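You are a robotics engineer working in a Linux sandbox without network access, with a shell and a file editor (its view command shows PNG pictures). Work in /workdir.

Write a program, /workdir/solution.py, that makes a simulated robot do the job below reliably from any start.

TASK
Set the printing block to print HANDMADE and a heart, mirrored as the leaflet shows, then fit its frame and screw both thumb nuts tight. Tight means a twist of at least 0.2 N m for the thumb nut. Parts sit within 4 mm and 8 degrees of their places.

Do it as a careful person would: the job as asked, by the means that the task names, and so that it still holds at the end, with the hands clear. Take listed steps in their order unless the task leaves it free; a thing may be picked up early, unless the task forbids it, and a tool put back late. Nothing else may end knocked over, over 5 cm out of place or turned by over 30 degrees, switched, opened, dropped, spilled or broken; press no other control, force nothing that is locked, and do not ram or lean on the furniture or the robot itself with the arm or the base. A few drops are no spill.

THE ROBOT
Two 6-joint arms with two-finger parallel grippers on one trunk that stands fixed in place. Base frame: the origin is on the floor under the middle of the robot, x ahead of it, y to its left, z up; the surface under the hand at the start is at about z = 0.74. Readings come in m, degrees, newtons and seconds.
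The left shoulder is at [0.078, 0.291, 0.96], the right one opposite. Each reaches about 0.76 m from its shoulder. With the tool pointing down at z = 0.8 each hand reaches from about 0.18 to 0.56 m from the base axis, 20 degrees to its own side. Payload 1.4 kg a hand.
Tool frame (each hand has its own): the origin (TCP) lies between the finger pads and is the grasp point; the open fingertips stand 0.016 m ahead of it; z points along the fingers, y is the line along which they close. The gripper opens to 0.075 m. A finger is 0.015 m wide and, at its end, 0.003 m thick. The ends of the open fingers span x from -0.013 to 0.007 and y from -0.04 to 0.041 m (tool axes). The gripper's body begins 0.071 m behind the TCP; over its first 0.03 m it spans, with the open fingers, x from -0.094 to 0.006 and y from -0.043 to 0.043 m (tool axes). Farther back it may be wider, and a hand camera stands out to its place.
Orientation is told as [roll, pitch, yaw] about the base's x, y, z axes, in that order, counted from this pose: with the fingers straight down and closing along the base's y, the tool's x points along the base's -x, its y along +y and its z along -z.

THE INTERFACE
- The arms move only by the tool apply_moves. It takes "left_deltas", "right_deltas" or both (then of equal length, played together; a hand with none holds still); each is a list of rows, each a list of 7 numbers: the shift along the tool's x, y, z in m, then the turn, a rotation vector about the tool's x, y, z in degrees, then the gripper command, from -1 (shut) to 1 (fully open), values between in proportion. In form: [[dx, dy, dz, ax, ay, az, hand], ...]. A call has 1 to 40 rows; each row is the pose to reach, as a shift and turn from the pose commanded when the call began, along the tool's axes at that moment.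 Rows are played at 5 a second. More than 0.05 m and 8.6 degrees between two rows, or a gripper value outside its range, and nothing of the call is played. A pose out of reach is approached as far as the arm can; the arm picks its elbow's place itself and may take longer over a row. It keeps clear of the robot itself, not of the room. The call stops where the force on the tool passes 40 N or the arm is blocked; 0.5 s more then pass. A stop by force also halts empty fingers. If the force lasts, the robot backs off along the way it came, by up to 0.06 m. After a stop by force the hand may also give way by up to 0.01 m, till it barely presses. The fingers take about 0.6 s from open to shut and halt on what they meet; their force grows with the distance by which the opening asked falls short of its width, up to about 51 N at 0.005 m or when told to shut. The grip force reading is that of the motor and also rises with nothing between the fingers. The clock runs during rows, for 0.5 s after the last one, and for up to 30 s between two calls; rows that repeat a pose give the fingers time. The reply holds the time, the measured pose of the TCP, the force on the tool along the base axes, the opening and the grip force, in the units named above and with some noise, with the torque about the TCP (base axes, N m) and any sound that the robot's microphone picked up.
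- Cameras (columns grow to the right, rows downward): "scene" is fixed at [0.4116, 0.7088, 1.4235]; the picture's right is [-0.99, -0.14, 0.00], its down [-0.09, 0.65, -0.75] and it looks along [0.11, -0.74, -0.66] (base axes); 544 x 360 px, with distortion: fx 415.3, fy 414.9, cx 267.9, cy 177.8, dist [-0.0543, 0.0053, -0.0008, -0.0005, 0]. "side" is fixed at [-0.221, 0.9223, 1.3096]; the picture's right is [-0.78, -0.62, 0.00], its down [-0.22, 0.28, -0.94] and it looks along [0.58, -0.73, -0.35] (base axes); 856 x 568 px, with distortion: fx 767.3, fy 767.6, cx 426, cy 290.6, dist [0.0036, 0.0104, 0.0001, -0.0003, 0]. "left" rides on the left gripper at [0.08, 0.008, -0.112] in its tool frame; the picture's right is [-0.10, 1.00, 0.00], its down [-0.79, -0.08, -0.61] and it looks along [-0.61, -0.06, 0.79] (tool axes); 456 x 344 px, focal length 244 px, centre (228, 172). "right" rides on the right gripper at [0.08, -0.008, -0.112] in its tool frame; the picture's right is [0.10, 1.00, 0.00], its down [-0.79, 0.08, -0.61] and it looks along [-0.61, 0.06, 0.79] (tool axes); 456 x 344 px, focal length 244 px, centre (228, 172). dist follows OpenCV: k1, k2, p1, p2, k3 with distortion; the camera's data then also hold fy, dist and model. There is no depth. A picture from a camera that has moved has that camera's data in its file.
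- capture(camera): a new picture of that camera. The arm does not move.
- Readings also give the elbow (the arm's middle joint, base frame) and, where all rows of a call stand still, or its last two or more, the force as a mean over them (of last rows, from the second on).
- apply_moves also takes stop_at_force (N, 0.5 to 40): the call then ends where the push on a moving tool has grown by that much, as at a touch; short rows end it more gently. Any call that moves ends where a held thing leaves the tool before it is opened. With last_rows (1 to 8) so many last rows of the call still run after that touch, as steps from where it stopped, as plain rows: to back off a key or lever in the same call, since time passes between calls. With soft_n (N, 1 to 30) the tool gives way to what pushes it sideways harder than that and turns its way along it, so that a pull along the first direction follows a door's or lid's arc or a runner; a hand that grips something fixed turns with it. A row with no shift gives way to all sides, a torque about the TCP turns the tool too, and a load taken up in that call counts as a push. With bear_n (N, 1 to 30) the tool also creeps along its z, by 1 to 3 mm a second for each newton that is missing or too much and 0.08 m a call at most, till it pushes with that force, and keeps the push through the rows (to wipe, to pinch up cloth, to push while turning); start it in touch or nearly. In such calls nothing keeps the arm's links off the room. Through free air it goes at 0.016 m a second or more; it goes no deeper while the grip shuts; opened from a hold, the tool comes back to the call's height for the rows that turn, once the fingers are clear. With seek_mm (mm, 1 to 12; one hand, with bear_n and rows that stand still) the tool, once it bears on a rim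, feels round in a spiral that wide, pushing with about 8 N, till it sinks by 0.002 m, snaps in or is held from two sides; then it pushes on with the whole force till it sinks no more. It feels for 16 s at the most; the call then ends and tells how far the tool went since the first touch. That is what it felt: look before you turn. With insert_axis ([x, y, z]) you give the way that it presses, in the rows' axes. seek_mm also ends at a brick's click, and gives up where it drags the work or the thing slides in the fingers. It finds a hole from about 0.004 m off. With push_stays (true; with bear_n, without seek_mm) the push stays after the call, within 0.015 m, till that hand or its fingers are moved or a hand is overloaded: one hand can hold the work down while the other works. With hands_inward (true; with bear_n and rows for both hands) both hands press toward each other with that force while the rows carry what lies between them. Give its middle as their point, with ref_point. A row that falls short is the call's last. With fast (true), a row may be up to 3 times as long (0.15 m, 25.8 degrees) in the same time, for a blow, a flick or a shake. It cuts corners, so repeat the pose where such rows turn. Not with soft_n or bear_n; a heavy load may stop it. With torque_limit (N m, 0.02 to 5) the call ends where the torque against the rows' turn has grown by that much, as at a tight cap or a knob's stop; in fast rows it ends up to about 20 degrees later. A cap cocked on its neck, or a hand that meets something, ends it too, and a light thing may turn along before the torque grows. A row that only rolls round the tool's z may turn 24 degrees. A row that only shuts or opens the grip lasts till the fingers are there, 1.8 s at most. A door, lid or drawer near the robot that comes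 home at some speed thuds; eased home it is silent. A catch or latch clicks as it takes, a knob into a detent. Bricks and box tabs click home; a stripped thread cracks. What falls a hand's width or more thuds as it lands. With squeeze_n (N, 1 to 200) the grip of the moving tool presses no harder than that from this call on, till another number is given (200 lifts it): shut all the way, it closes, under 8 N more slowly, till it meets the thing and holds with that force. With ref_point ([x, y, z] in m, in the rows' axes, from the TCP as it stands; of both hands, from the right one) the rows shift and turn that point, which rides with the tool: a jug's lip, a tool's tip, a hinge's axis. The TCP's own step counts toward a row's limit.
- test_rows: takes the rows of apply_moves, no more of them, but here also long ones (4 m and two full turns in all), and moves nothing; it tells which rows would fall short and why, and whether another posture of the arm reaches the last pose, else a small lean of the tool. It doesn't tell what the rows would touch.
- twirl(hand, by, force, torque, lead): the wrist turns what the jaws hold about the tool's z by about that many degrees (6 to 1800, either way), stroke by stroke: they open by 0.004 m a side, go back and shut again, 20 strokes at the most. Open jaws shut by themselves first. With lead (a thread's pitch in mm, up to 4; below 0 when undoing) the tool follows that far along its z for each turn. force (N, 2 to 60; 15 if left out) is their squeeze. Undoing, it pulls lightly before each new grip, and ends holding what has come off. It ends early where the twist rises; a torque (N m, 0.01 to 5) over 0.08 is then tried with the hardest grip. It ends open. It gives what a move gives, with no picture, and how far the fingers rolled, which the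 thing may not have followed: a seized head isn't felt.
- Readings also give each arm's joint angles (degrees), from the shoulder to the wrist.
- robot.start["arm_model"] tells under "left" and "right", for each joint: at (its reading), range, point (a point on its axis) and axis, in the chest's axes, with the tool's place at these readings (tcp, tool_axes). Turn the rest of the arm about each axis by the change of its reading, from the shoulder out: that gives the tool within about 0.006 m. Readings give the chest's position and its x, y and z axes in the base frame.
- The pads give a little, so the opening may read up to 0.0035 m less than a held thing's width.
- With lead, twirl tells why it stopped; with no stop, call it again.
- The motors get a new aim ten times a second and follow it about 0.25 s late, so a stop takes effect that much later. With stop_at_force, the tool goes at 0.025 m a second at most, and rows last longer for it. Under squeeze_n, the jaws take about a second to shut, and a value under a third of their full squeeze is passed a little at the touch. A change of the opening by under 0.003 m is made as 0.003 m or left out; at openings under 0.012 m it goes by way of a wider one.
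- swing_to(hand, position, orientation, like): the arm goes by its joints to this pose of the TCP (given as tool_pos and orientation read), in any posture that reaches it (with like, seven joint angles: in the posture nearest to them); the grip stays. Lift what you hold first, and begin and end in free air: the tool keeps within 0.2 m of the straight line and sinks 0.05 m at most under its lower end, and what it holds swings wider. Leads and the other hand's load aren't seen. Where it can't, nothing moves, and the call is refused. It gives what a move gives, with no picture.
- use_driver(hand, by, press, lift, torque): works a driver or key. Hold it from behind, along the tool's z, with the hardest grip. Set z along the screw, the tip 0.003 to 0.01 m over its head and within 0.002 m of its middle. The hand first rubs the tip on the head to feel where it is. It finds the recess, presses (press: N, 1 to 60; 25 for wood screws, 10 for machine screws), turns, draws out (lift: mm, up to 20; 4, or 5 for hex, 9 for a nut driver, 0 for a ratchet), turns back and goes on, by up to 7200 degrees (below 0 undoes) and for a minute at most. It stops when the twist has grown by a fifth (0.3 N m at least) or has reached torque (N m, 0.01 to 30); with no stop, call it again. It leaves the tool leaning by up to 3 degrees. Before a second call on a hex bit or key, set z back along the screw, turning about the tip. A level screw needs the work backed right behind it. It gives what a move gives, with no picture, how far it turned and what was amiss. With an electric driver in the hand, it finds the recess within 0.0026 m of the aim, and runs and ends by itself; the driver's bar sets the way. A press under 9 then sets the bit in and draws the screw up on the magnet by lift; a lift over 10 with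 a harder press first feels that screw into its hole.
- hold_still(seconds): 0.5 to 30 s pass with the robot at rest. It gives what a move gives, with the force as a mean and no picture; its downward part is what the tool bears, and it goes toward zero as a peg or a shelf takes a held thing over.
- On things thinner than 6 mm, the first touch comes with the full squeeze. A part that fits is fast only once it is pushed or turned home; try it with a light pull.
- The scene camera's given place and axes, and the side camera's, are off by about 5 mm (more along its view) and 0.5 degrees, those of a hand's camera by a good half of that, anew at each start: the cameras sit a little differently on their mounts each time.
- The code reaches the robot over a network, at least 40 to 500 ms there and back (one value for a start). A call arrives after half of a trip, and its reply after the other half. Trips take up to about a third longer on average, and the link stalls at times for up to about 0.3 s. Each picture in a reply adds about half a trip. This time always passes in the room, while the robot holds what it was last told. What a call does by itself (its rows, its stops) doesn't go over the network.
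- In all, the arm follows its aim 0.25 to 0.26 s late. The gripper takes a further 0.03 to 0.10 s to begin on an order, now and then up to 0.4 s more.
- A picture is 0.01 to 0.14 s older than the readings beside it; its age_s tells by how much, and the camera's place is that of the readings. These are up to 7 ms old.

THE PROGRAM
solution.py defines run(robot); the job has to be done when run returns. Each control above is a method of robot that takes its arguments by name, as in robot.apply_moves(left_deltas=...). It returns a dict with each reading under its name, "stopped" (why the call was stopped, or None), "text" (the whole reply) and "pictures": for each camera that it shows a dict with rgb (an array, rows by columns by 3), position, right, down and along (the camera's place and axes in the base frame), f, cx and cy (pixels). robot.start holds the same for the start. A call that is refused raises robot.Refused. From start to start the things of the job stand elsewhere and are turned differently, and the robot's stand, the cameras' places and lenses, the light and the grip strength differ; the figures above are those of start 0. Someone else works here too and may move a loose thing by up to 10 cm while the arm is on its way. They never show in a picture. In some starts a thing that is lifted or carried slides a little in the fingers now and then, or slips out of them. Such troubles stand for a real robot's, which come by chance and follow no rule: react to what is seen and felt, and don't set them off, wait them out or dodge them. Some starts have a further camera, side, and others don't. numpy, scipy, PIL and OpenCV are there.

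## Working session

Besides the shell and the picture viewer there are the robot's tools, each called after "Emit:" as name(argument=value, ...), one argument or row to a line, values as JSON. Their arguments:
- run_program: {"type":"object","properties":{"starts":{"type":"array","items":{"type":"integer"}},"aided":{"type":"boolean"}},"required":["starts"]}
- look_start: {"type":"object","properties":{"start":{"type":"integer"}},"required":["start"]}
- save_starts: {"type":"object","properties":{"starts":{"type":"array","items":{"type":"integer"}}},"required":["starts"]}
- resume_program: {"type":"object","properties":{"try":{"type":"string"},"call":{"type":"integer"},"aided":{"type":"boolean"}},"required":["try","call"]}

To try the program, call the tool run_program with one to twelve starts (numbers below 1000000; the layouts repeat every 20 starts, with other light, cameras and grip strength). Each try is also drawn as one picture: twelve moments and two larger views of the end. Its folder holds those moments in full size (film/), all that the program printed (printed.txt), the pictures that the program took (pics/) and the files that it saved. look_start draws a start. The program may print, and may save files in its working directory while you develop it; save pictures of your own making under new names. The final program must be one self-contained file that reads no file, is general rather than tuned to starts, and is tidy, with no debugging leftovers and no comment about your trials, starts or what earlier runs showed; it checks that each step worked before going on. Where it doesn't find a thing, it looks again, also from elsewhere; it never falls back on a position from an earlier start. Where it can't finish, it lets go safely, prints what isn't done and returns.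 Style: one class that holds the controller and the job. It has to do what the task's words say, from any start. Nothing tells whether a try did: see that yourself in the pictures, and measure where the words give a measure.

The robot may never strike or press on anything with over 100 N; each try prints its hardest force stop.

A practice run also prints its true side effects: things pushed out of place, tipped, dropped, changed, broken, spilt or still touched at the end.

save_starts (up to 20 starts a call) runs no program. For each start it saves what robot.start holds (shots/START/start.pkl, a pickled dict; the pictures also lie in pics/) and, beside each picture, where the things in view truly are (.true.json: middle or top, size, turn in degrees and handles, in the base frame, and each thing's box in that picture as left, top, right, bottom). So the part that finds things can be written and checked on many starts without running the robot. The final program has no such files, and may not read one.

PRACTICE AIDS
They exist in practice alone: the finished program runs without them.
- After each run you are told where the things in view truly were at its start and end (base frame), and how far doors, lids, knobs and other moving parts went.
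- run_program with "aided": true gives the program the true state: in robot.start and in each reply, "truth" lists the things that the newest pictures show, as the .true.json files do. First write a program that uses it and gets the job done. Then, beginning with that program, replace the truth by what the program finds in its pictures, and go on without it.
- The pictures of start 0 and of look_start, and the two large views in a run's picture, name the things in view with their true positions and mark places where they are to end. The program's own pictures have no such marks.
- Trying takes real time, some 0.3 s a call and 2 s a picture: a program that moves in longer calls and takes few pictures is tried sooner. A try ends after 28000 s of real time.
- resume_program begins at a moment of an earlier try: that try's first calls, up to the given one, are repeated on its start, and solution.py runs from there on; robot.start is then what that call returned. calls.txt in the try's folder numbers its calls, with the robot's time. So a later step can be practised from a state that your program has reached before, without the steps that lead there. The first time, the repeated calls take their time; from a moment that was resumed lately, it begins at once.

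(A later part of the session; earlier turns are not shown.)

```bash
cd /workdir; ls runs/002_start0 runs/002_start0/pics; cat runs/002_start0/printed.txt; head -20 runs/002_start0/calls.txt
```

```text
runs/002_start0:
calls.txt
film
film.png
log.pkl
pics
printed.txt
solution.py

runs/002_start0/pics:
000_left.json
000_left.png
000_right.json
000_right.png
000_scene.json
000_scene.png
000_side.json
000_side.png
002_left.json
002_left.png
004_left.json
004_left.png
007_left.json
007_left.png
009_left.json
009_left.png
012_left.json
012_left.png
016_left.json
016_left.png
018_left.json
018_left.png
020_left.json
020_left.png
023_left.json
023_left.png
025_left.json
025_left.png
028_left.json
028_left.png
030_left.json
030_left.png
033_left.json
033_left.png
035_left.json
035_left.png
038_right.json
038_right.png
040_right.json
040_right.png
043_right.json
043_right.png
045_right.json
045_right.png
048_right.json
048_right.png
left cmd [0.478 0.076 0.9  ] [0, 0, 0] got [0.4628, 0.0787, 0.9081] [-0.8, -0.9, 0.3] [26.2, 59.5, 0.0, 31.7, 87.7, 89.6, 26.5] [-9.4, 4.1, -2.1] None [] 2.3
clock: 2.3
left_tool_pos: [0.4628, 0.0787, 0.9081]
left_orientation: [-0.8, -0.9, 0.3]
left_contact_force: [-9.4, 4.1, -2.1]
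left_ft_torque: [-0.09, -0.07, 0.06]
left_opening: 0.0749
left_grip_force: 0.0
left_joint angles: [26.2, 59.5, 0.0, 31.7, 87.7, 89.6, 26.5]
left_elbow: [0.2819, 0.1909, 1.0941]
left hand out of reach, approached as far as the arm can: row 8 (row 8: joint 4 at its end (1 is at the shoulder); short by 0.019 m and 0.0 degrees)
right_tool_pos: [0.284, -0.4207, 1.0041]
right_orientation: [-0.1, 0.7, -0.6]
right_contact_force: [0.5, -0.7, 0.2]
right_ft_torque: [0.0, 0.04, -0.02]
right_opening: 0.0749
right_grip_force: 0.1
right_joint angles: [-24.1, 5.5, 0.0, 93.5, 81.6, 90.4, -23.5]
right_elbow: [0.101, -0.3178, 1.223]
left joints allow a turn about the tool's z of: [10.0, -90.0]
chest position: [0.0001, 0.0, 0.96]
chest axes: [[1.0, 0.0, 0.0], [0.0, 1.0, 0.0], [0.0, 0.0, 1.0]]
taken
dict_keys(['stopped', 'text', 'taken', 'truth', 'pictures'])
left cmd [0.478 0.076 0.83 ] [0, 0, 0] got [0.4591, 0.0833, 0.8348] [0.0, 0.7, 0.2] [25.9, 58.3, 0.0, 50.9, 71.4, 89.6, 26.2] [9.6, -5.6, -1.0] None [] 4.6
left cmd [0.588 0.076 0.83 ] [0, 0, 0] got [0.4953, 0.0811, 0.8354] [-0.7, -0.7, 0.7] [24.4, 75.7, 0.0, 16.5, 86.9, 89.7, 25.1] [-1.1, 0.1, 1.4] None [] 6.2
left cmd [0.588 0.156 0.95 ] [0, -25, 0] got [0.4915, 0.164, 0.9576] [-0.5, -24.6, 0.4] [18.5, 27.6, 0.0, 75.9, 52.9, 97.3, 17.3] [6.3, -2.1, 1.0] None [] 8.8
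left cmd [ 0.588 -0.004  0.95 ] [0, -25, 0] got [0.493, 0.0008, 0.9617] [-0.9, -25.9, -0.2] [36.5, 53.3, 0.0, 31.7, 73.2, 104.3, 33.4] [-3.0, 1.8, -0.3] None [] 11.6
left cmd [0.478 0.076 0.86 ] [0, 0, 0] got [0.3815, 0.083, 0.8668] [0.4, -0.2, 0.5] [30.8, 37.5, 0.0, 80.6, 62.0, 90.4, 31.3] [1.9, -1.7, -0.8] None [] 14.3
left cmd [0.478 0.076 0.82 ] [0, 0, -90] got [0.3812, 0.0859, 0.8256] [0.1, 0.3, -89.2] [38.8, 38.0, 0.0, 89.7, 52.4, 90.3, -50.4] [4.3, -2.7, -1.6] None [] 17.9
left cmd [0.478 0.181 0.81 ] [0, 0, -90] got [0.3805, 0.1926, 0.8153] [0.0, 0.3, -89.6] [25.4, 28.0, 0.0, 108.9, 43.3, 90.3, -64.2] [5.2, -1.9, -2.4] None [] 20.4
left cmd [0.488 0.261 0.81 ] [0, 0, -90] got [0.3913, 0.2709, 0.8167] [-0.1, 0.4, -89.6] [12.6, 25.1, 0.0, 113.0, 42.0, 90.3, -77.0] [3.8, -0.8, -1.5] None [] 22.6
left cmd [0.488 0.261 0.81 ] [0, 0, 0] got [0.3946, 0.269, 0.8168] [0.0, -0.9, -0.6] [4.8, 31.6, 0.0, 102.5, 45.0, 90.0, 4.2] [-1.9, -0.3, 1.6] None [] 26.5
left cmd [0.488 0.261 0.81 ] [0, 0, 90] got [0.3912, 0.2697, 0.8143] [0.2, 0.1, 89.5] [-2.4, 24.0, 0.0, 115.2, 40.9, 89.9, 87.1] [4.8, 1.0, -1.9] None [] 30.5
left cmd [0.478 0.14  0.82 ] [0, 0, 90] got [0.3823, 0.1483, 0.8298] [-0.7, 0.6, 89.6] [18.3, 22.9, 0.0, 112.9, 43.3, 89.6, 107.9] [-4.3, 1.4, 1.0] None [] 33.1
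left cmd [0.478 0.012 0.82 ] [0, 0, 90] got [0.3829, 0.081, 0.8298] [-0.7, 0.9, 89.0] [28.2, 28.0, 0.0, 105.2, 45.8, 89.6, 117.2] [-4.5, 2.8, 0.1] None [] 35.0
left cmd [0.408 0.116 0.82 ] [0, 0, 0] got [0.3137, 0.1864, 0.8254] [-0.3, 0.3, 0.2] [20.7, 20.1, 0.0, 118.0, 42.0, 89.6, 20.9] [3.7, -2.5, -0.9] None [] 39.0
left cmd [0.3  0.35 0.95] [0, 0, 0] got [0.2086, 0.4252, 0.955] [0.1, -0.4, 0.0] [-33.1, -9.4, 0.0, 118.8, 70.1, 89.9, -33.2] [-1.8, -2.5, -1.7] None [] 42.6
right cmd [ 0.478 -0.124  0.88 ] [0, 0, 0] got [0.4827, -0.1226, 0.8796] [0.5, -0.5, 0.5] [20.7, 58.7, 0.0, 39.9, 80.8, 89.7, 20.3] [-10.7, -4.1, -1.9] None [] 46.9
right cmd [ 0.488 -0.109  0.81 ] [0, 0, 90] got [0.4855, -0.1091, 0.807] [0.8, 0.1, 89.3] [28.7, 57.7, 0.0, 58.4, 64.7, 89.7, -60.5] [8.5, 3.9, -1.5] None [] 50.9
right cmd [0.478 0.076 0.82 ] [0, 0, 90] got [0.4856, -0.0266, 0.8141] [-0.5, -0.8, 90.3] [36.6, 77.1, 0.0, 18.4, 83.6, 89.7, -53.7] [-2.7, -1.8, 1.9] None [] 52.9
right cmd [ 0.488 -0.109  0.82 ] [0, 0, 0] got [0.491, -0.216, 0.8088] [-0.1, 0.8, 0.4] [10.0, 56.6, 0.0, 60.3, 64.0, 90.0, 9.7] [2.0, -0.1, -1.5] None [] 56.9
right cmd [ 0.488 -0.109  0.82 ] [0, 0, -90] got [0.4904, -0.2169, 0.8103] [-0.9, 0.0, -89.4] [5.2, 44.2, 0.0, 82.5, 54.1, 90.0, 94.5] [7.4, 0.8, -1.7] None [] 60.9
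1 2.3 s apply_moves
2 2.7 s capture
3 4.6 s apply_moves
4 4.9 s capture
5 6.2 s apply_moves
6 6.5 s capture
7 8.8 s apply_moves
8 9.1 s capture
9 11.6 s apply_moves
10 11.8 s capture
11 14.3 s apply_moves
12 17.9 s apply_moves
13 18.2 s capture
14 20.4 s apply_moves
15 20.6 s capture
16 22.6 s apply_moves
17 22.8 s capture
18 26.5 s apply_moves
19 26.8 s capture
20 30.5 s apply_moves
```

View /workdir/runs/002_start0/film.png

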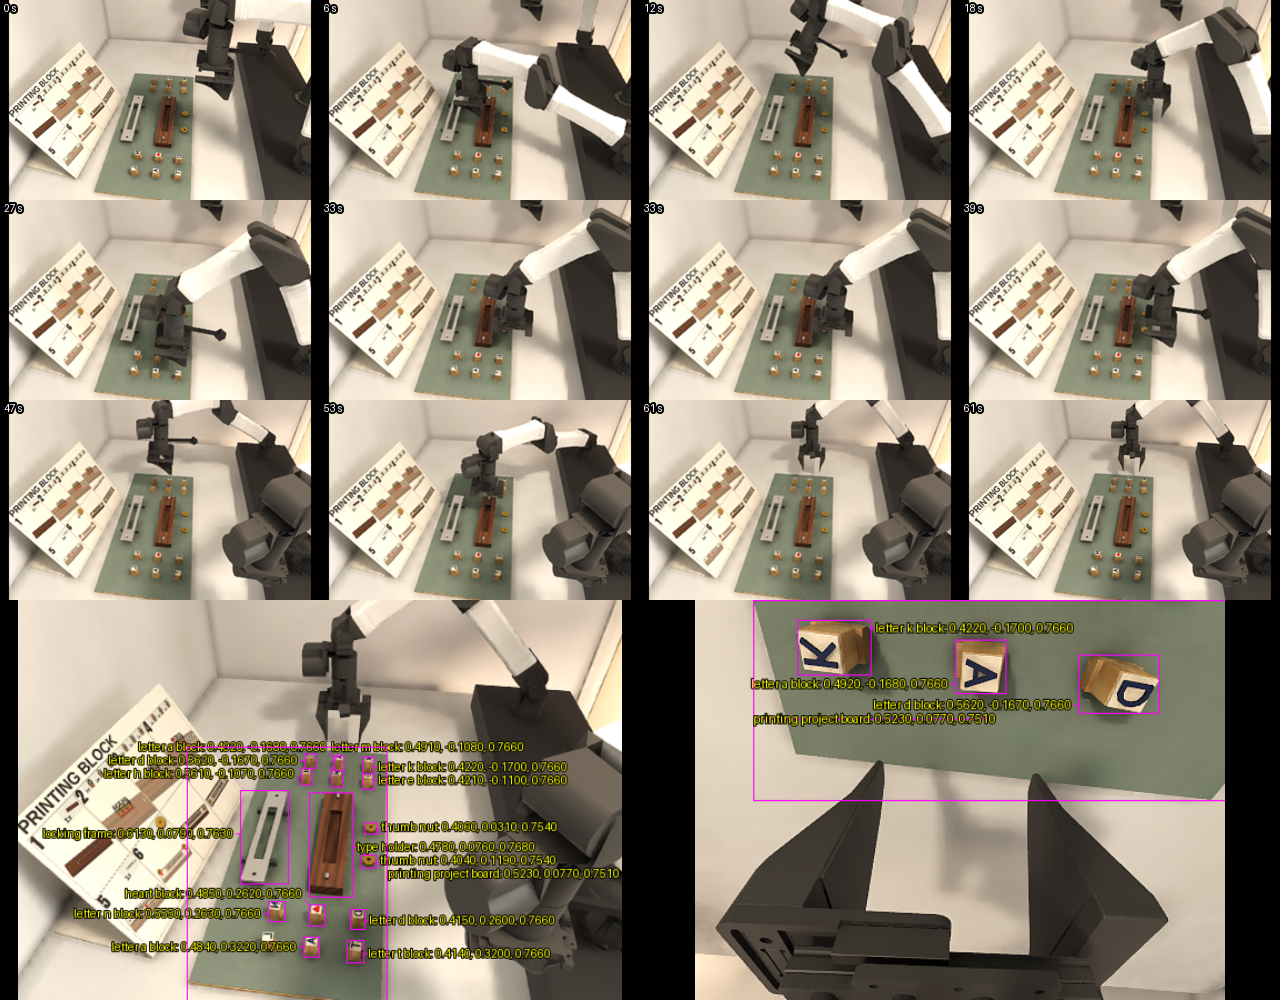

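```bash
cd /workdir; cat > mont.py <<'E'
import sys
from PIL import Image, ImageDraw
out=sys.argv[1]; cols=int(sys.argv[2]); sc=float(sys.argv[3]); fs=sys.argv[4:]
ims=[Image.open(f).convert('RGB') for f in fs]
w=int(max(i.width for i in ims)*sc); h=int(max(i.height for i in ims)*sc)
W=Image.new('RGB',(w*cols,h*((len(ims)+cols-1)//cols)))
for k,(i,f) in enumerate(zip(ims,fs)):
    j=i.resize((int(i.width*sc),int(i.height*sc)),Image.LANCZOS); ImageDraw.Draw(j).text((3,3),f.split('/')[-1],fill=(255,255,0))
    W.paste(j,((k%cols)*w,(k//cols)*h))
W.save(out)
E
P=runs/002_start0/pics; python3 mont.py tmp/a.png 2 2 $P/002_left.png $P/004_left.png $P/007_left.png $P/009_left.png;  python3 mont.py tmp/b.png 2 2 $P/016_left.png $P/023_left.png $P/033_left.png $P/035_left.png; python3 mont.py tmp/c.png 2 2 $P/038_right.png $P/040_right.png $P/043_right.png $P/045_right.png
```

```text
(no output)
```

View /workdir/tmp/a.png

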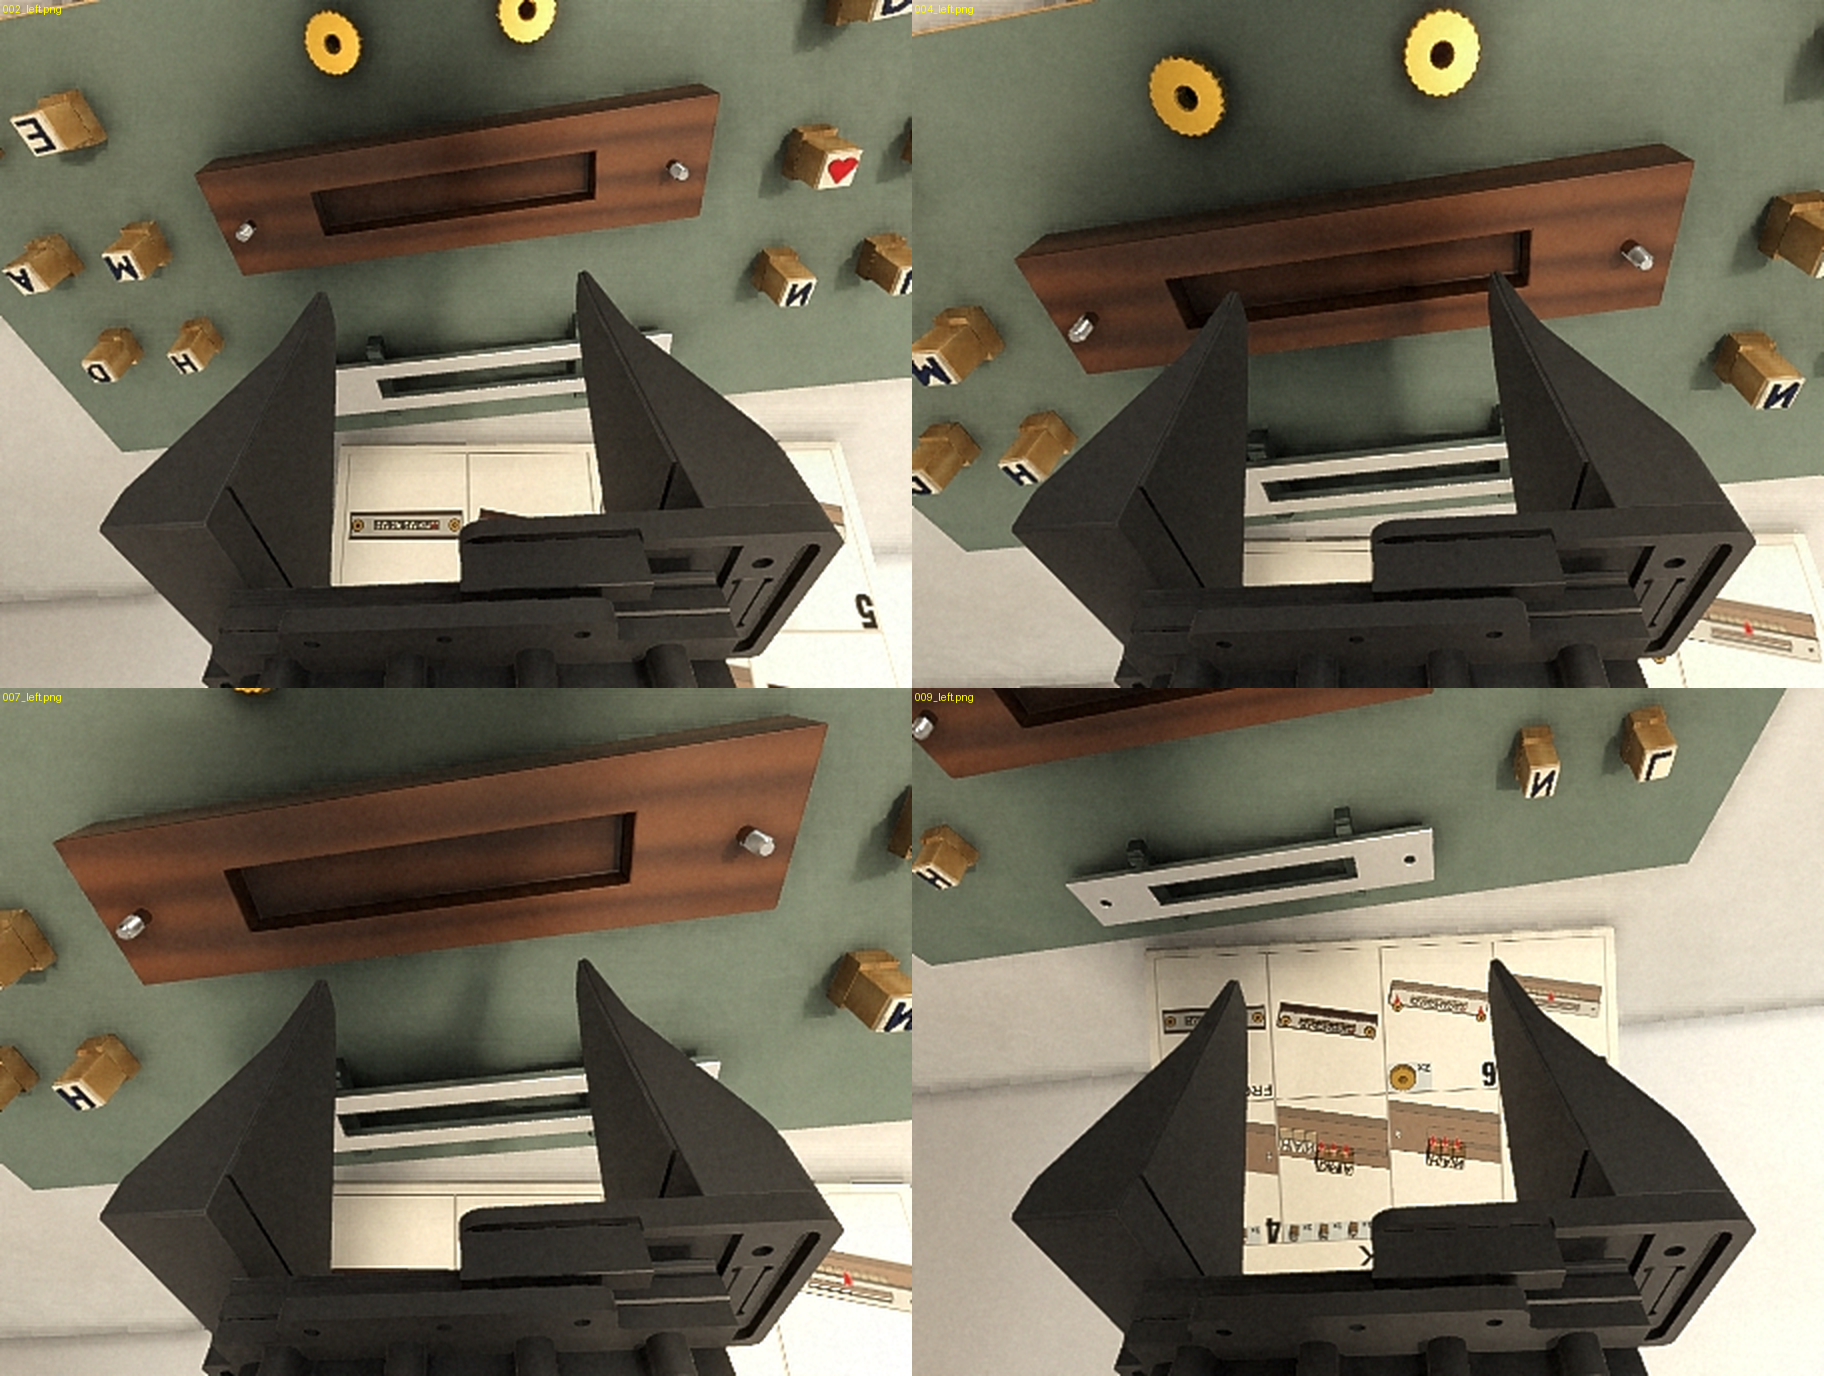

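View /workdir/tmp/b.png

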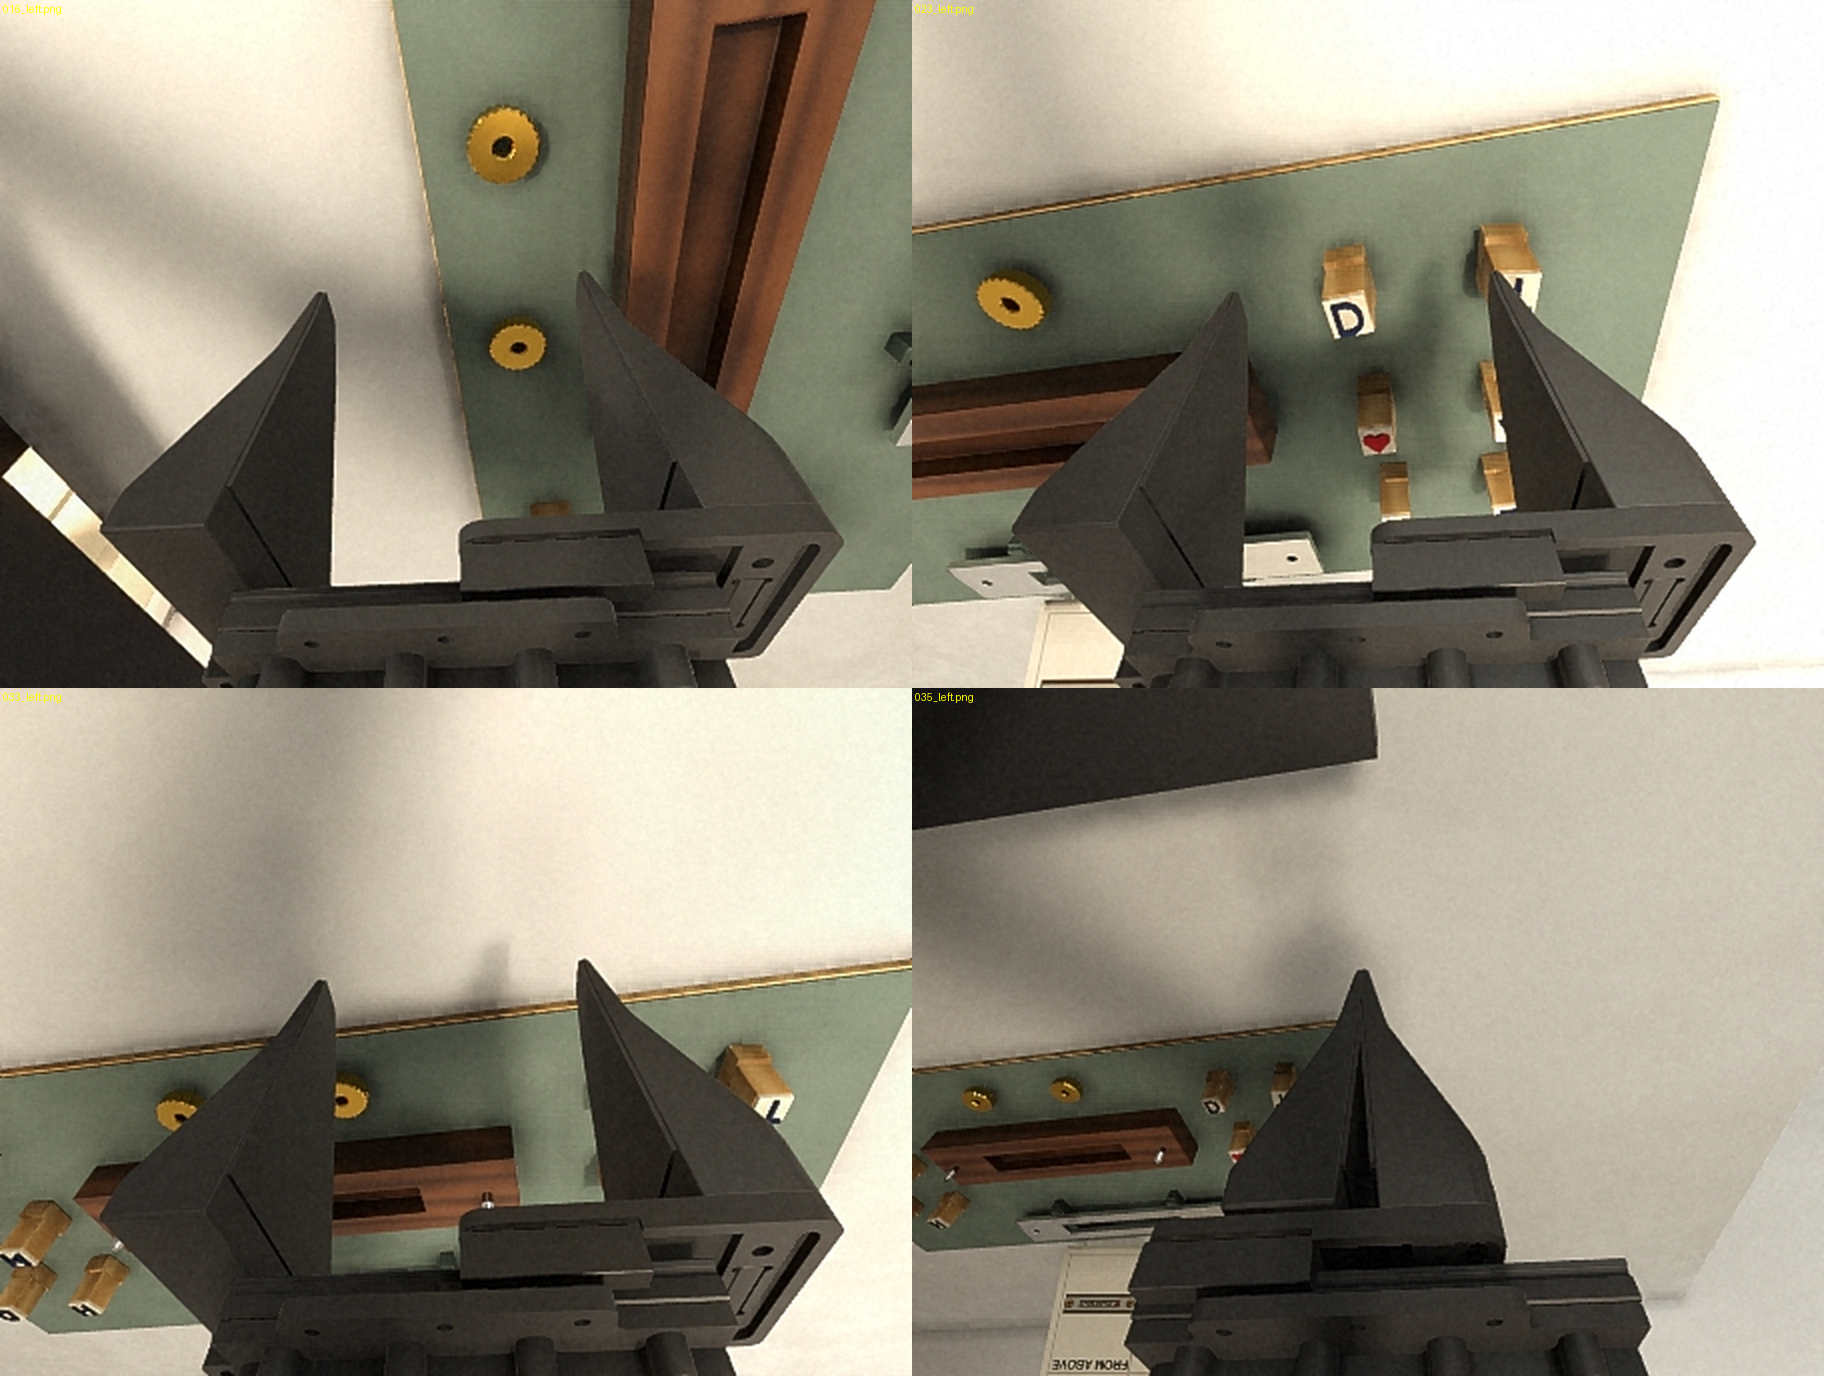

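View /workdir/tmp/c.png

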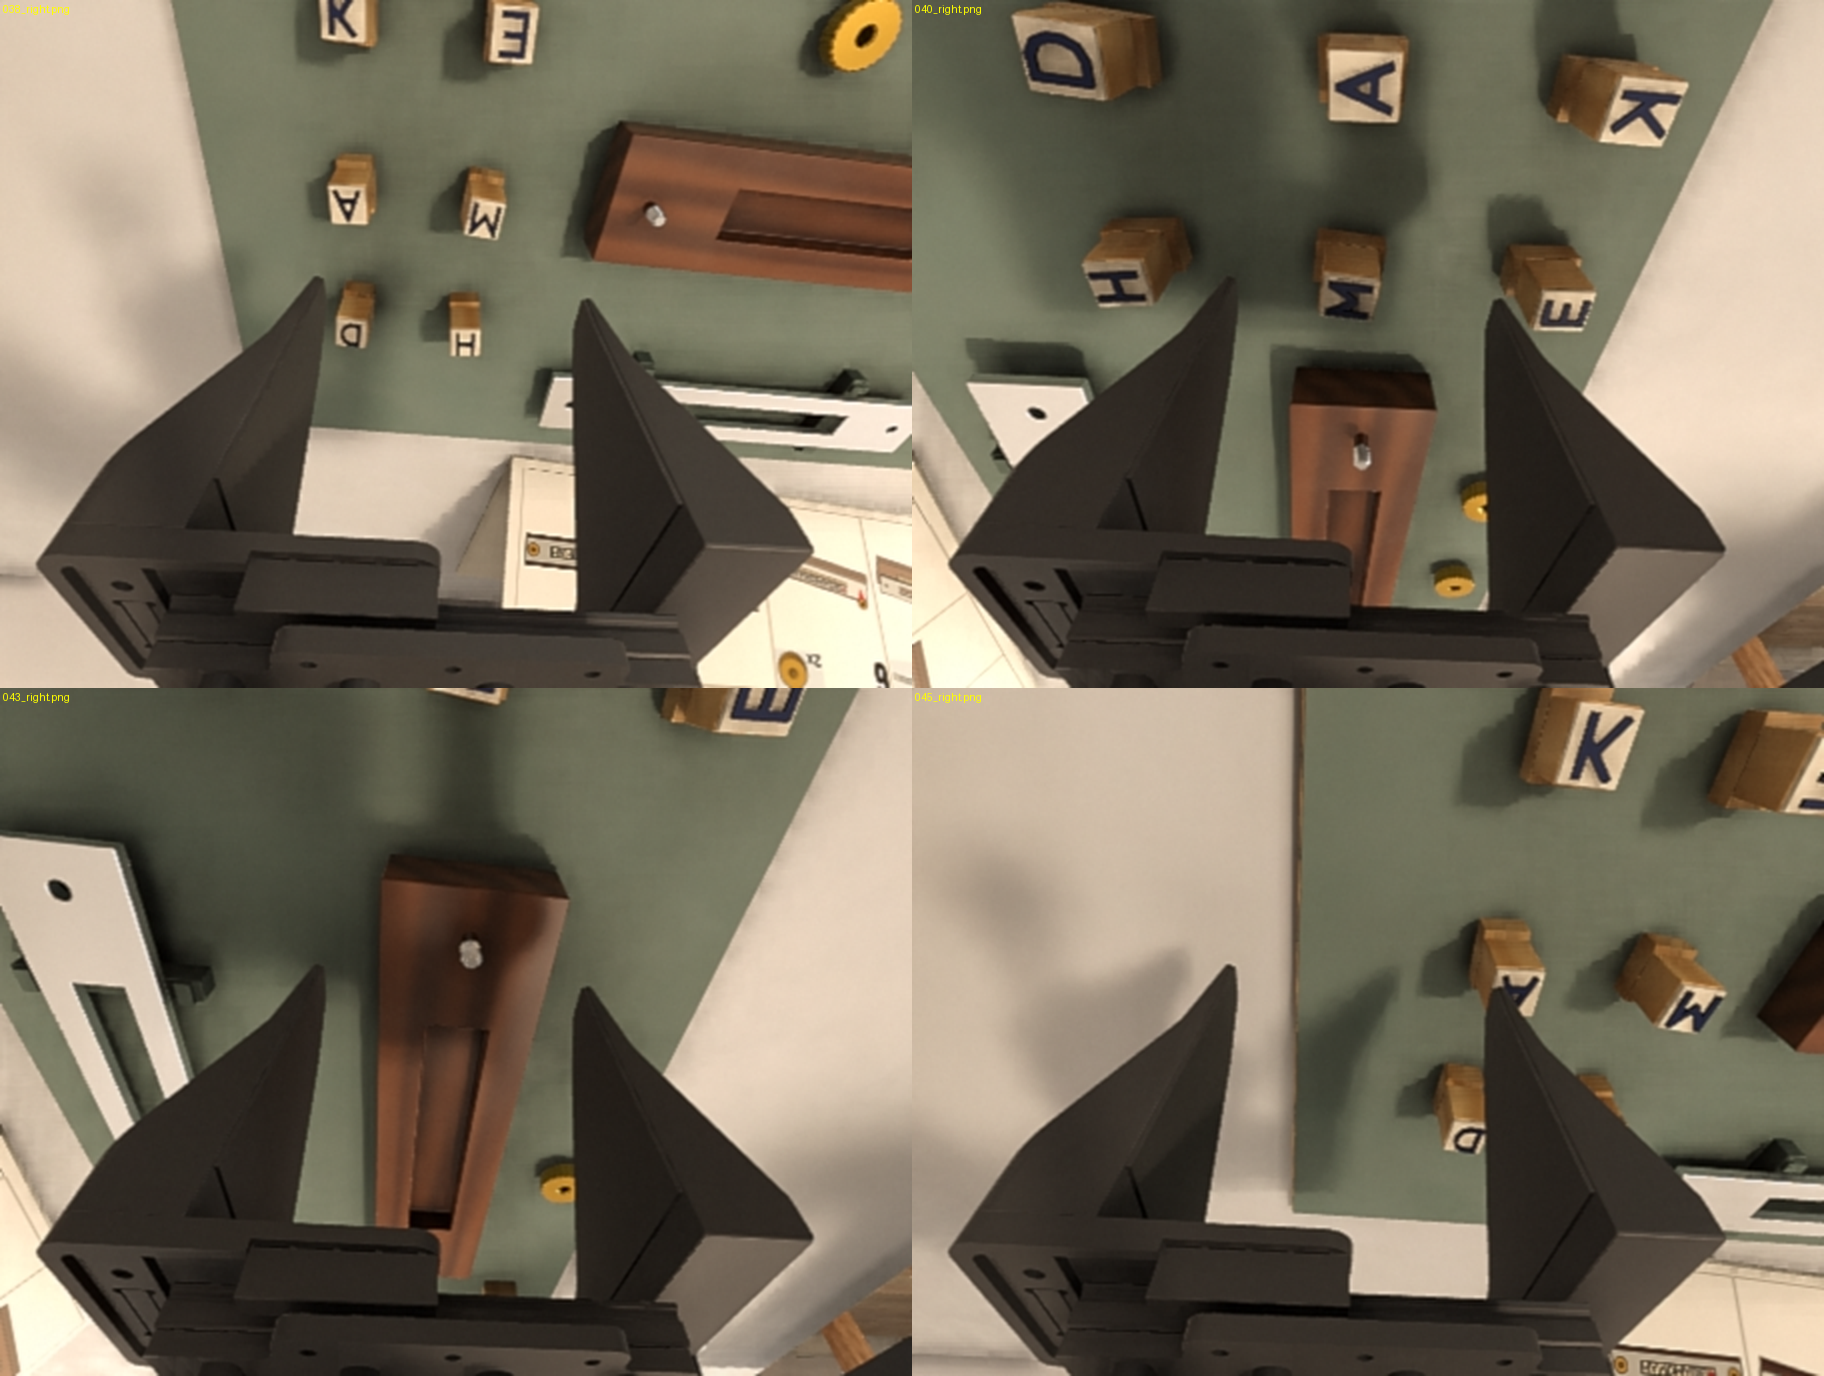

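```bash
cd /workdir; cat > kin.py <<'E'
import numpy as np, pickle
from scipy.spatial.transform import Rotation as Rot
R0=np.diag([-1.,1,-1])
def ori(o): return Rot.from_euler('xyz',o,degrees=True).as_matrix()@R0
def rv(v): return Rot.from_rotvec(v).as_matrix()
def logR(R): return Rot.from_matrix(R).as_rotvec()
def rod(a,t):
    K=np.array([[0,-a[2],a[1]],[a[2],0,-a[0]],[-a[1],a[0],0]])
    return np.eye(3)+np.sin(t)*K+(1-np.cos(t))*K@K
class Arm:
    def __init__(s,st,h):
        m=st['arm_model'][h]; u=[0,1,3,4,5,6]
        s.at=np.radians(np.array(m['at'])[u]); s.rng=np.radians(np.array(m['range'])[u])
        c=np.array(st['chest position'])
        s.pt=np.array(m['point'])[u]+c; s.ax=np.array(m['axis'])[u]; s.ax/=np.linalg.norm(s.ax,axis=1)[:,None]
        s.p=np.array(m['tcp'])+c; s.R=Rot.from_matrix(np.array(m['tool_axes']).T).as_matrix()
    def fk(s,q,jac=False):
        R=np.eye(3); t=np.zeros(3); A=[];P=[]
        for i in range(6):
            A.append(R@s.ax[i]); P.append(R@s.pt[i]+t)
            Q=rod(s.ax[i],q[i]-s.at[i]); t=t+R@(s.pt[i]-Q@s.pt[i]); R=R@Q
        p=R@s.p+t; R=R@s.R
        if not jac: return p,R
        A=np.array(A);P=np.array(P)
        return p,R,np.vstack([np.cross(A,p-P).T,A.T])
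    def ik(s,p,R,q=None):
        if q is None:
            az=np.arctan2(p[1]-s.pt[0][1],p[0]-s.pt[0][0])*s.ax[0][2]
            q=np.radians([0,45,75,55,90,0.]); q[0]=az
            _,Rq=s.fk(q); d=Rq.T@R; q[5]=np.arctan2(d[1,0],d[0,0])*np.sign(s.ax[5]@s.R[:,2])
        q=q.copy()
        for it in range(60):
            pp,RR,J=s.fk(q,True); e=np.r_[p-pp,logR(R@RR.T)*0.2]; J=J*np.array([1,1,1,.2,.2,.2])[:,None]
            if np.linalg.norm(e)<1e-6: break
            dq=np.linalg.solve(J.T@J+1e-5*np.eye(6),J.T@e); dq*=min(1,0.3/np.abs(dq).max()); q+=dq
            q[2]=max(q[2],np.radians(-10))
        return q,np.linalg.norm(e)
    def margin(s,q): return np.degrees(np.minimum(q-s.rng[:,0],s.rng[:,1]-q))
E
python3 - <<'E'
from kin import *
np.set_printoptions(precision=1,suppress=True,linewidth=200)
st=pickle.load(open('shots/0/start.pkl','rb'))
A={h:Arm(st,h) for h in('left','right')}
log=pickle.load(open('runs/002_start0/log.pkl','rb'))
for r in log:
    if 'left_tool_pos' not in r: continue
    for h in A:
        q=np.radians(np.array(r[h+'_joint angles'])[[0,1,3,4,5,6]]); p,R=A[h].fk(q)
        print(h,(p-r[h+'_tool_pos'])*1000,np.degrees(logR(R@ori(r[h+'_orientation']).T)),end=' ')
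    print()
def tool(psi,lean_y=0,lean_x=0):
    # lean about tool y (closing axis), then lean about tool x
    return ori([0,0,psi])@rv(np.radians([0,lean_y,0]))@rv(np.radians([lean_x,0,0]))
def show(h,p,R,n):
    q,e=A[h].ik(np.array(p),R); print(n,h,p,np.degrees(q),'OK' if e<1e-4 and A[h].margin(q).min()>0 else 'no','z',np.round(R[:,2],2))
for H in [(0.492,0.023),(0.488,0.086)]:
  print(H)
  for n,d in dict(H=(80,-185),D2=(80,-245),A=(10,-245),M=(10,-185),E=(-60,-185)).items():
    for psi in (90,-90):
        show('right',[round(H[0]+d[0]/1e3,3),round(H[1]+d[1]/1e3,3),0.785],tool(psi),n+str(psi))
  for n,d in dict(N=(80,185),A=(10,245),heart=(10,185),D=(-60,185)).items():
    for psi in (90,-90):
        show('left',[round(H[0]+d[0]/1e3,3),round(H[1]+d[1]/1e3,3),0.785],tool(psi),n+str(psi))
E
```

```text
left [-0.1  0.  -0.1] [-0.   0.1 -0. ] right [ 0.1 -0.1 -0.1] [-0.  0. -0.] 
left [ 0.1 -0.   0.3] [-0.1  0.   0.1] right [ 0.1 -0.1 -0.1] [-0.  0. -0.] 
left [ 0.1 -0.  -0.4] [ 0.  0. -0.] right [ 0.1 -0.2 -0.1] [-0.  0. -0.] 
left [0.2 0.2 0.2] [ 0. -0.  0.] right [ 0.1 -0.1 -0.1] [-0.  0. -0.] 
left [ 0.3  0.5 -0.3] [0.1 0.  0.1] right [ 0.1 -0.1 -0.1] [-0.  0. -0.] 
left [-0.1  0.2 -0.2] [-0.   0.1 -0. ] right [ 0.  -0.2 -0.1] [-0.   0.  -0.1] 
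left [0.5 0.2 0. ] [-0. -0. -0.] right [ 0.1 -0.2 -0.1] [-0.  0. -0.] 
left [-0.2  0.2 -0.1] [ 0.1  0.1 -0. ] right [ 0.  -0.2 -0.1] [-0.   0.  -0.1] 
left [ 0.4 -0.2  0. ] [-0.1 -0.1 -0. ] right [ 0.  -0.2 -0.1] [-0.   0.  -0.1] 
left [-0.1 -0.3 -0.3] [-0.1  0.  -0. ] right [ 0.1 -0.2 -0.1] [-0.  0. -0.] 
left [ 0.6 -0.2  0.4] [-0.  -0.1 -0. ] right [ 0.1 -0.2 -0.1] [-0.  0. -0.] 
left [ 0.2 -0.3 -0.2] [-0.1 -0.  -0. ] right [ 0.1 -0.2 -0.1] [-0.  0. -0.] 
left [-0.   0.1 -0.3] [ 0.1  0.  -0. ] right [ 0.1 -0.1 -0.1] [-0.  0. -0.] 
left [-0.1 -0.2  0.1] [-0.  -0.1 -0. ] right [ 0.1 -0.2 -0.1] [-0.  0. -0.] 
left [ 0.3  0.3 -0. ] [ 0.1 -0.1 -0.1] right [ 0.1 -0.2 -0.1] [-0.  0. -0.] 
left [-0.1 -0.1 -0.2] [ 0. -0. -0.] right [ 0.2 -0.5 -0.4] [-0.   0.  -0.1] 
left [0.2 0.  0.1] [ 0.1 -0.  -0. ] right [ 0.1 -0.7  0. ] [-0.   0.  -0.1] 
left [-0.   0.3  0.1] [ 0.1 -0.   0.1] right [ 0.4 -0.3  0.3] [-0. -0. -0.] 
left [ 0.1  0.  -0.2] [ 0.   0.1 -0. ] right [ 0.  -0.6 -0.4] [-0.1  0.1 -0.1] 
left [-0.1  0.3 -0.3] [0.  0.1 0.1] right [0.3 0.1 0.3] [-0.1 -0.1  0.1] 
(0.492, 0.023)
H90 right [0.572, -0.162, 0.785] [ 19.6  86.5   6.2  87.1  90.  -70.5] no z [ 0.  0. -1.]
H-90 right [0.572, -0.162, 0.785] [ 10.4  70.8  37.9  71.3  90.  100.4] OK z [ 0.  0. -1.]
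D290 right [0.572, -0.222, 0.785] [ 13.4  74.2  31.   74.8  90.  -76.6] OK z [ 0.  0. -1.]
D2-90 right [0.572, -0.222, 0.785] [ 3.8 67.3 44.8 67.9 90.  93.8] OK z [ 0.  0. -1.]
A90 right [0.502, -0.222, 0.785] [ 15.4  51.5  75.5  53.1  90.  -74.6] OK z [ 0.  0. -1.]
A-90 right [0.502, -0.222, 0.785] [ 4.4 48.2 81.6 50.2 90.  94.4] OK z [ 0.  0. -1.]
M90 right [0.502, -0.162, 0.785] [ 22.4  56.2  66.5  57.3  90.  -67.6] OK z [ 0.  0. -1.]
M-90 right [0.502, -0.162, 0.785] [ 12.   50.   78.2  51.8  90.  102. ] OK z [ 0.  0. -1.]
E90 right [0.432, -0.162, 0.785] [ 26.1  42.3  92.4  45.2  90.  -63.9] OK z [ 0.  0. -1.]
E-90 right [0.432, -0.162, 0.785] [ 14.2  36.8 102.4  40.8  90.  104.2] OK z [ 0.  0. -1.]
N90 left [0.572, 0.208, 0.785] [ 5.3 67.7 44.  68.3 90.  95.4] OK z [ 0.  0. -1.]
N-90 left [0.572, 0.208, 0.785] [ 14.9  77.1  25.2  77.7  90.  -75.1] OK z [ 0.  0. -1.]
A90 left [0.502, 0.268, 0.785] [-1.6 47.9 82.1 49.9 90.  88.4] OK z [ 0.  0. -1.]
A-90 left [0.502, 0.268, 0.785] [  9.8  49.2  79.7  51.1  90.  -80.2] OK z [ 0.  0. -1.]
heart90 left [0.502, 0.208, 0.785] [ 6.2 48.4 81.2 50.4 90.  96.2] OK z [ 0.  0. -1.]
heart-90 left [0.502, 0.208, 0.785] [ 17.1  52.3  73.8  53.9  90.  -72.9] OK z [ 0.  0. -1.]
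D90 left [0.432, 0.208, 0.785] [  7.3  35.3 105.1  39.7  90.   97.3] OK z [ 0.  0. -1.]
D-90 left [0.432, 0.208, 0.785] [ 20.1  39.   98.5  42.5  90.  -69.9] OK z [ 0.  0. -1.]
(0.488, 0.086)
H90 right [0.568, -0.099, 0.785] [ 25.8  86.8   6.2  86.6  90.  -64.3] no z [ 0.  0. -1.]
H-90 right [0.568, -0.099, 0.785] [ 17.2  80.6  18.2  81.2  90.  107.2] OK z [ 0.  0. -1.]
D290 right [0.568, -0.159, 0.785] [ 20.   86.5   6.2  87.1  90.  -70. ] no z [ 0.  0. -1.]
D2-90 right [0.568, -0.159, 0.785] [ 10.8  69.1  41.3  69.6  90.  100.8] OK z [ 0.  0. -1.]
A90 right [0.498, -0.159, 0.785] [ 22.9  55.5  67.8  56.7  90.  -67.1] OK z [ 0.  0. -1.]
A-90 right [0.498, -0.159, 0.785] [ 12.5  49.3  79.5  51.2  90.  102.5] OK z [ 0.  0. -1.]
M90 right [0.498, -0.099, 0.785] [ 29.2  63.1  53.1  63.8  90.  -60.8] OK z [ 0.  0. -1.]
M-90 right [0.498, -0.099, 0.785] [ 19.7  53.1  72.4  54.5  90.  109.7] OK z [ 0.  0. -1.]
E90 right [0.428, -0.099, 0.785] [ 33.7  47.9  82.2  49.9  90.  -56.3] OK z [ 0.  0. -1.]
E-90 right [0.428, -0.099, 0.785] [ 23.1  39.7  97.1  43.1  90.  113.1] OK z [ 0.  0. -1.]
N90 left [0.568, 0.271, 0.785] [-1.7 65.3 48.7 66.  90.  88.3] OK z [ 0.  0. -1.]
N-90 left [0.568, 0.271, 0.785] [  8.2  67.2  44.9  67.8  90.  -81.8] OK z [ 0.  0. -1.]
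A90 left [0.498, 0.331, 0.785] [-9.7 48.4 81.3 50.4 90.  80.3] OK z [ 0.  0. -1.]
A-90 left [0.498, 0.331, 0.785] [  1.7  47.1  83.7  49.2  90.  -88.3] OK z [ 0.  0. -1.]
heart90 left [0.498, 0.271, 0.785] [-2.  47.1 83.7 49.2 90.  88. ] OK z [ 0.  0. -1.]
heart-90 left [0.498, 0.271, 0.785] [  9.5  48.3  81.4  50.3  90.  -80.5] OK z [ 0.  0. -1.]
D90 left [0.428, 0.271, 0.785] [ -2.3  34.1 107.1  38.8  90.   87.7] OK z [ 0.  0. -1.]
D-90 left [0.428, 0.271, 0.785] [ 11.2  35.3 105.1  39.7  90.  -78.8] OK z [ 0.  0. -1.]
```

```bash
cd /workdir; python3 - <<'E'
from kin import *
np.set_printoptions(precision=1,suppress=True,linewidth=200)
st=pickle.load(open('shots/0/start.pkl','rb'))
A={h:Arm(st,h) for h in('left','right')}
def tool(psi,lean_y=0,lean_x=0):
    return ori([0,0,psi])@rv(np.radians([0,lean_y,0]))@rv(np.radians([lean_x,0,0]))
def ok(h,p,R,elb=20):
    q,e=A[h].ik(np.array(p),R); m=A[h].margin(q)
    return e<1e-4 and m.min()>3 and np.degrees(q[2])>elb
for x in (0.467,0.492):
 for z in (0.785,0.83):
  for h in A:
    for psi in (90,-90):
        o=''
        for lean in (-30,-20,-10,0,10,20,30):
            ys=[y for y in np.arange(-0.3,0.4,0.005) if ok(h,[x,y,z],tool(psi,lean))]
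            o+=f' {lean}:{(min(ys) if h=="left" else max(ys)) if ys else 9:.3f}'
        print(x,z,h,psi,o)
print(tool(90,20)[:,2],tool(-90,20)[:,2], tool(90,0,20)[:,2])
print('frame')
for F in [(0.627,0.024),(0.608,0.01),(0.623,0.084),(0.602,0.084)]:
  for h in A:
    for psi in (90,-90):
        o=''
        for lean in (-40,-30,-20,-10,0,10,20,30,40):
            ts=[t for t in range(0,50,1) if ok(h,[F[0],F[1],0.775],rv(np.radians([0,-t,0]))@tool(psi,lean),15)]
            o+=f' {lean}:{min(ts) if ts else 99}'
        print(F,h,psi,o)
E
```

```text
0.467 0.785 left 90  -30:0.185 -20:0.140 -10:0.100 0:0.070 10:0.045 20:0.025 30:0.015
0.467 0.785 left -90  -30:-0.125 -20:-0.080 -10:-0.035 0:0.005 10:0.045 20:0.085 30:0.130
0.467 0.785 right 90  -30:0.125 -20:0.080 -10:0.035 0:-0.005 10:-0.045 20:-0.085 30:-0.130
0.467 0.785 right -90  -30:-0.185 -20:-0.140 -10:-0.100 0:-0.070 10:-0.045 20:-0.025 30:-0.015
0.467 0.83 left 90  -30:0.185 -20:0.140 -10:0.100 0:0.070 10:0.045 20:0.025 30:0.015
0.467 0.83 left -90  -30:-0.115 -20:-0.070 -10:-0.025 0:0.015 10:0.060 20:0.105 30:0.150
0.467 0.83 right 90  -30:0.115 -20:0.070 -10:0.025 0:-0.015 10:-0.060 20:-0.105 30:-0.150
0.467 0.83 right -90  -30:-0.185 -20:-0.140 -10:-0.100 0:-0.070 10:-0.045 20:-0.025 30:-0.015
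0.492 0.785 left 90  -30:0.175 -20:0.130 -10:0.090 0:0.055 10:0.030 20:0.015 30:0.005
0.492 0.785 left -90  -30:-0.095 -20:-0.050 -10:-0.005 0:0.035 10:0.075 20:0.115 30:0.160
0.492 0.785 right 90  -30:0.095 -20:0.050 -10:0.005 0:-0.035 10:-0.075 20:-0.115 30:-0.160
0.492 0.785 right -90  -30:-0.175 -20:-0.130 -10:-0.090 0:-0.055 10:-0.030 20:-0.015 30:-0.005
0.492 0.83 left 90  -30:0.175 -20:0.130 -10:0.090 0:0.055 10:0.030 20:0.015 30:0.005
0.492 0.83 left -90  -30:-0.080 -20:-0.035 -10:0.010 0:0.050 10:0.095 20:0.140 30:0.180
0.492 0.83 right 90  -30:0.080 -20:0.035 -10:-0.010 0:-0.050 10:-0.095 20:-0.140 30:-0.180
0.492 0.83 right -90  -30:-0.175 -20:-0.130 -10:-0.090 0:-0.055 10:-0.030 20:-0.015 30:-0.005
[-0.  -0.3 -0.9] [-0.   0.3 -0.9] [ 0.3 -0.  -0.9]
frame
(0.627, 0.024) left 90  -40:99 -30:99 -20:99 -10:43 0:21 10:17 20:15 30:13 40:12
(0.627, 0.024) left -90  -40:13 -30:17 -20:21 -10:27 0:34 10:45 20:99 30:99 40:99
(0.627, 0.024) right 90  -40:18 -30:23 -20:28 -10:35 0:45 10:99 20:99 30:99 40:99
(0.627, 0.024) right -90  -40:99 -30:99 -20:99 -10:99 0:40 10:23 20:20 30:17 40:16
(0.608, 0.01) left 90  -40:99 -30:99 -20:99 -10:99 0:26 10:14 20:11 30:8 40:6
(0.608, 0.01) left -90  -40:9 -30:14 -20:19 -10:24 0:32 10:43 20:99 30:99 40:99
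(0.608, 0.01) right 90  -40:11 -30:16 -20:21 -10:28 0:36 10:49 20:99 30:99 40:99
(0.608, 0.01) right -90  -40:99 -30:99 -20:99 -10:99 0:39 10:16 20:13 30:10 40:8
(0.623, 0.084) left 90  -40:99 -30:99 -20:43 -10:18 0:14 10:12 20:10 30:9 40:8
(0.623, 0.084) left -90  -40:9 -30:11 -20:14 -10:18 0:24 10:31 20:41 30:99 40:99
(0.623, 0.084) right 90  -40:26 -30:32 -20:39 -10:49 0:99 10:99 20:99 30:99 40:99
(0.623, 0.084) right -90  -40:99 -30:99 -20:99 -10:99 0:99 10:44 20:34 30:28 40:27
(0.602, 0.084) left 90  -40:99 -30:99 -20:49 -10:13 0:9 10:6 20:4 30:2 40:1
(0.602, 0.084) left -90  -40:3 -30:6 -20:9 -10:13 0:19 10:25 20:35 30:99 40:99
(0.602, 0.084) right 90  -40:20 -30:26 -20:33 -10:43 0:99 10:99 20:99 30:99 40:99
(0.602, 0.084) right -90  -40:99 -30:99 -20:99 -10:99 0:99 10:47 20:38 30:32 40:30
```

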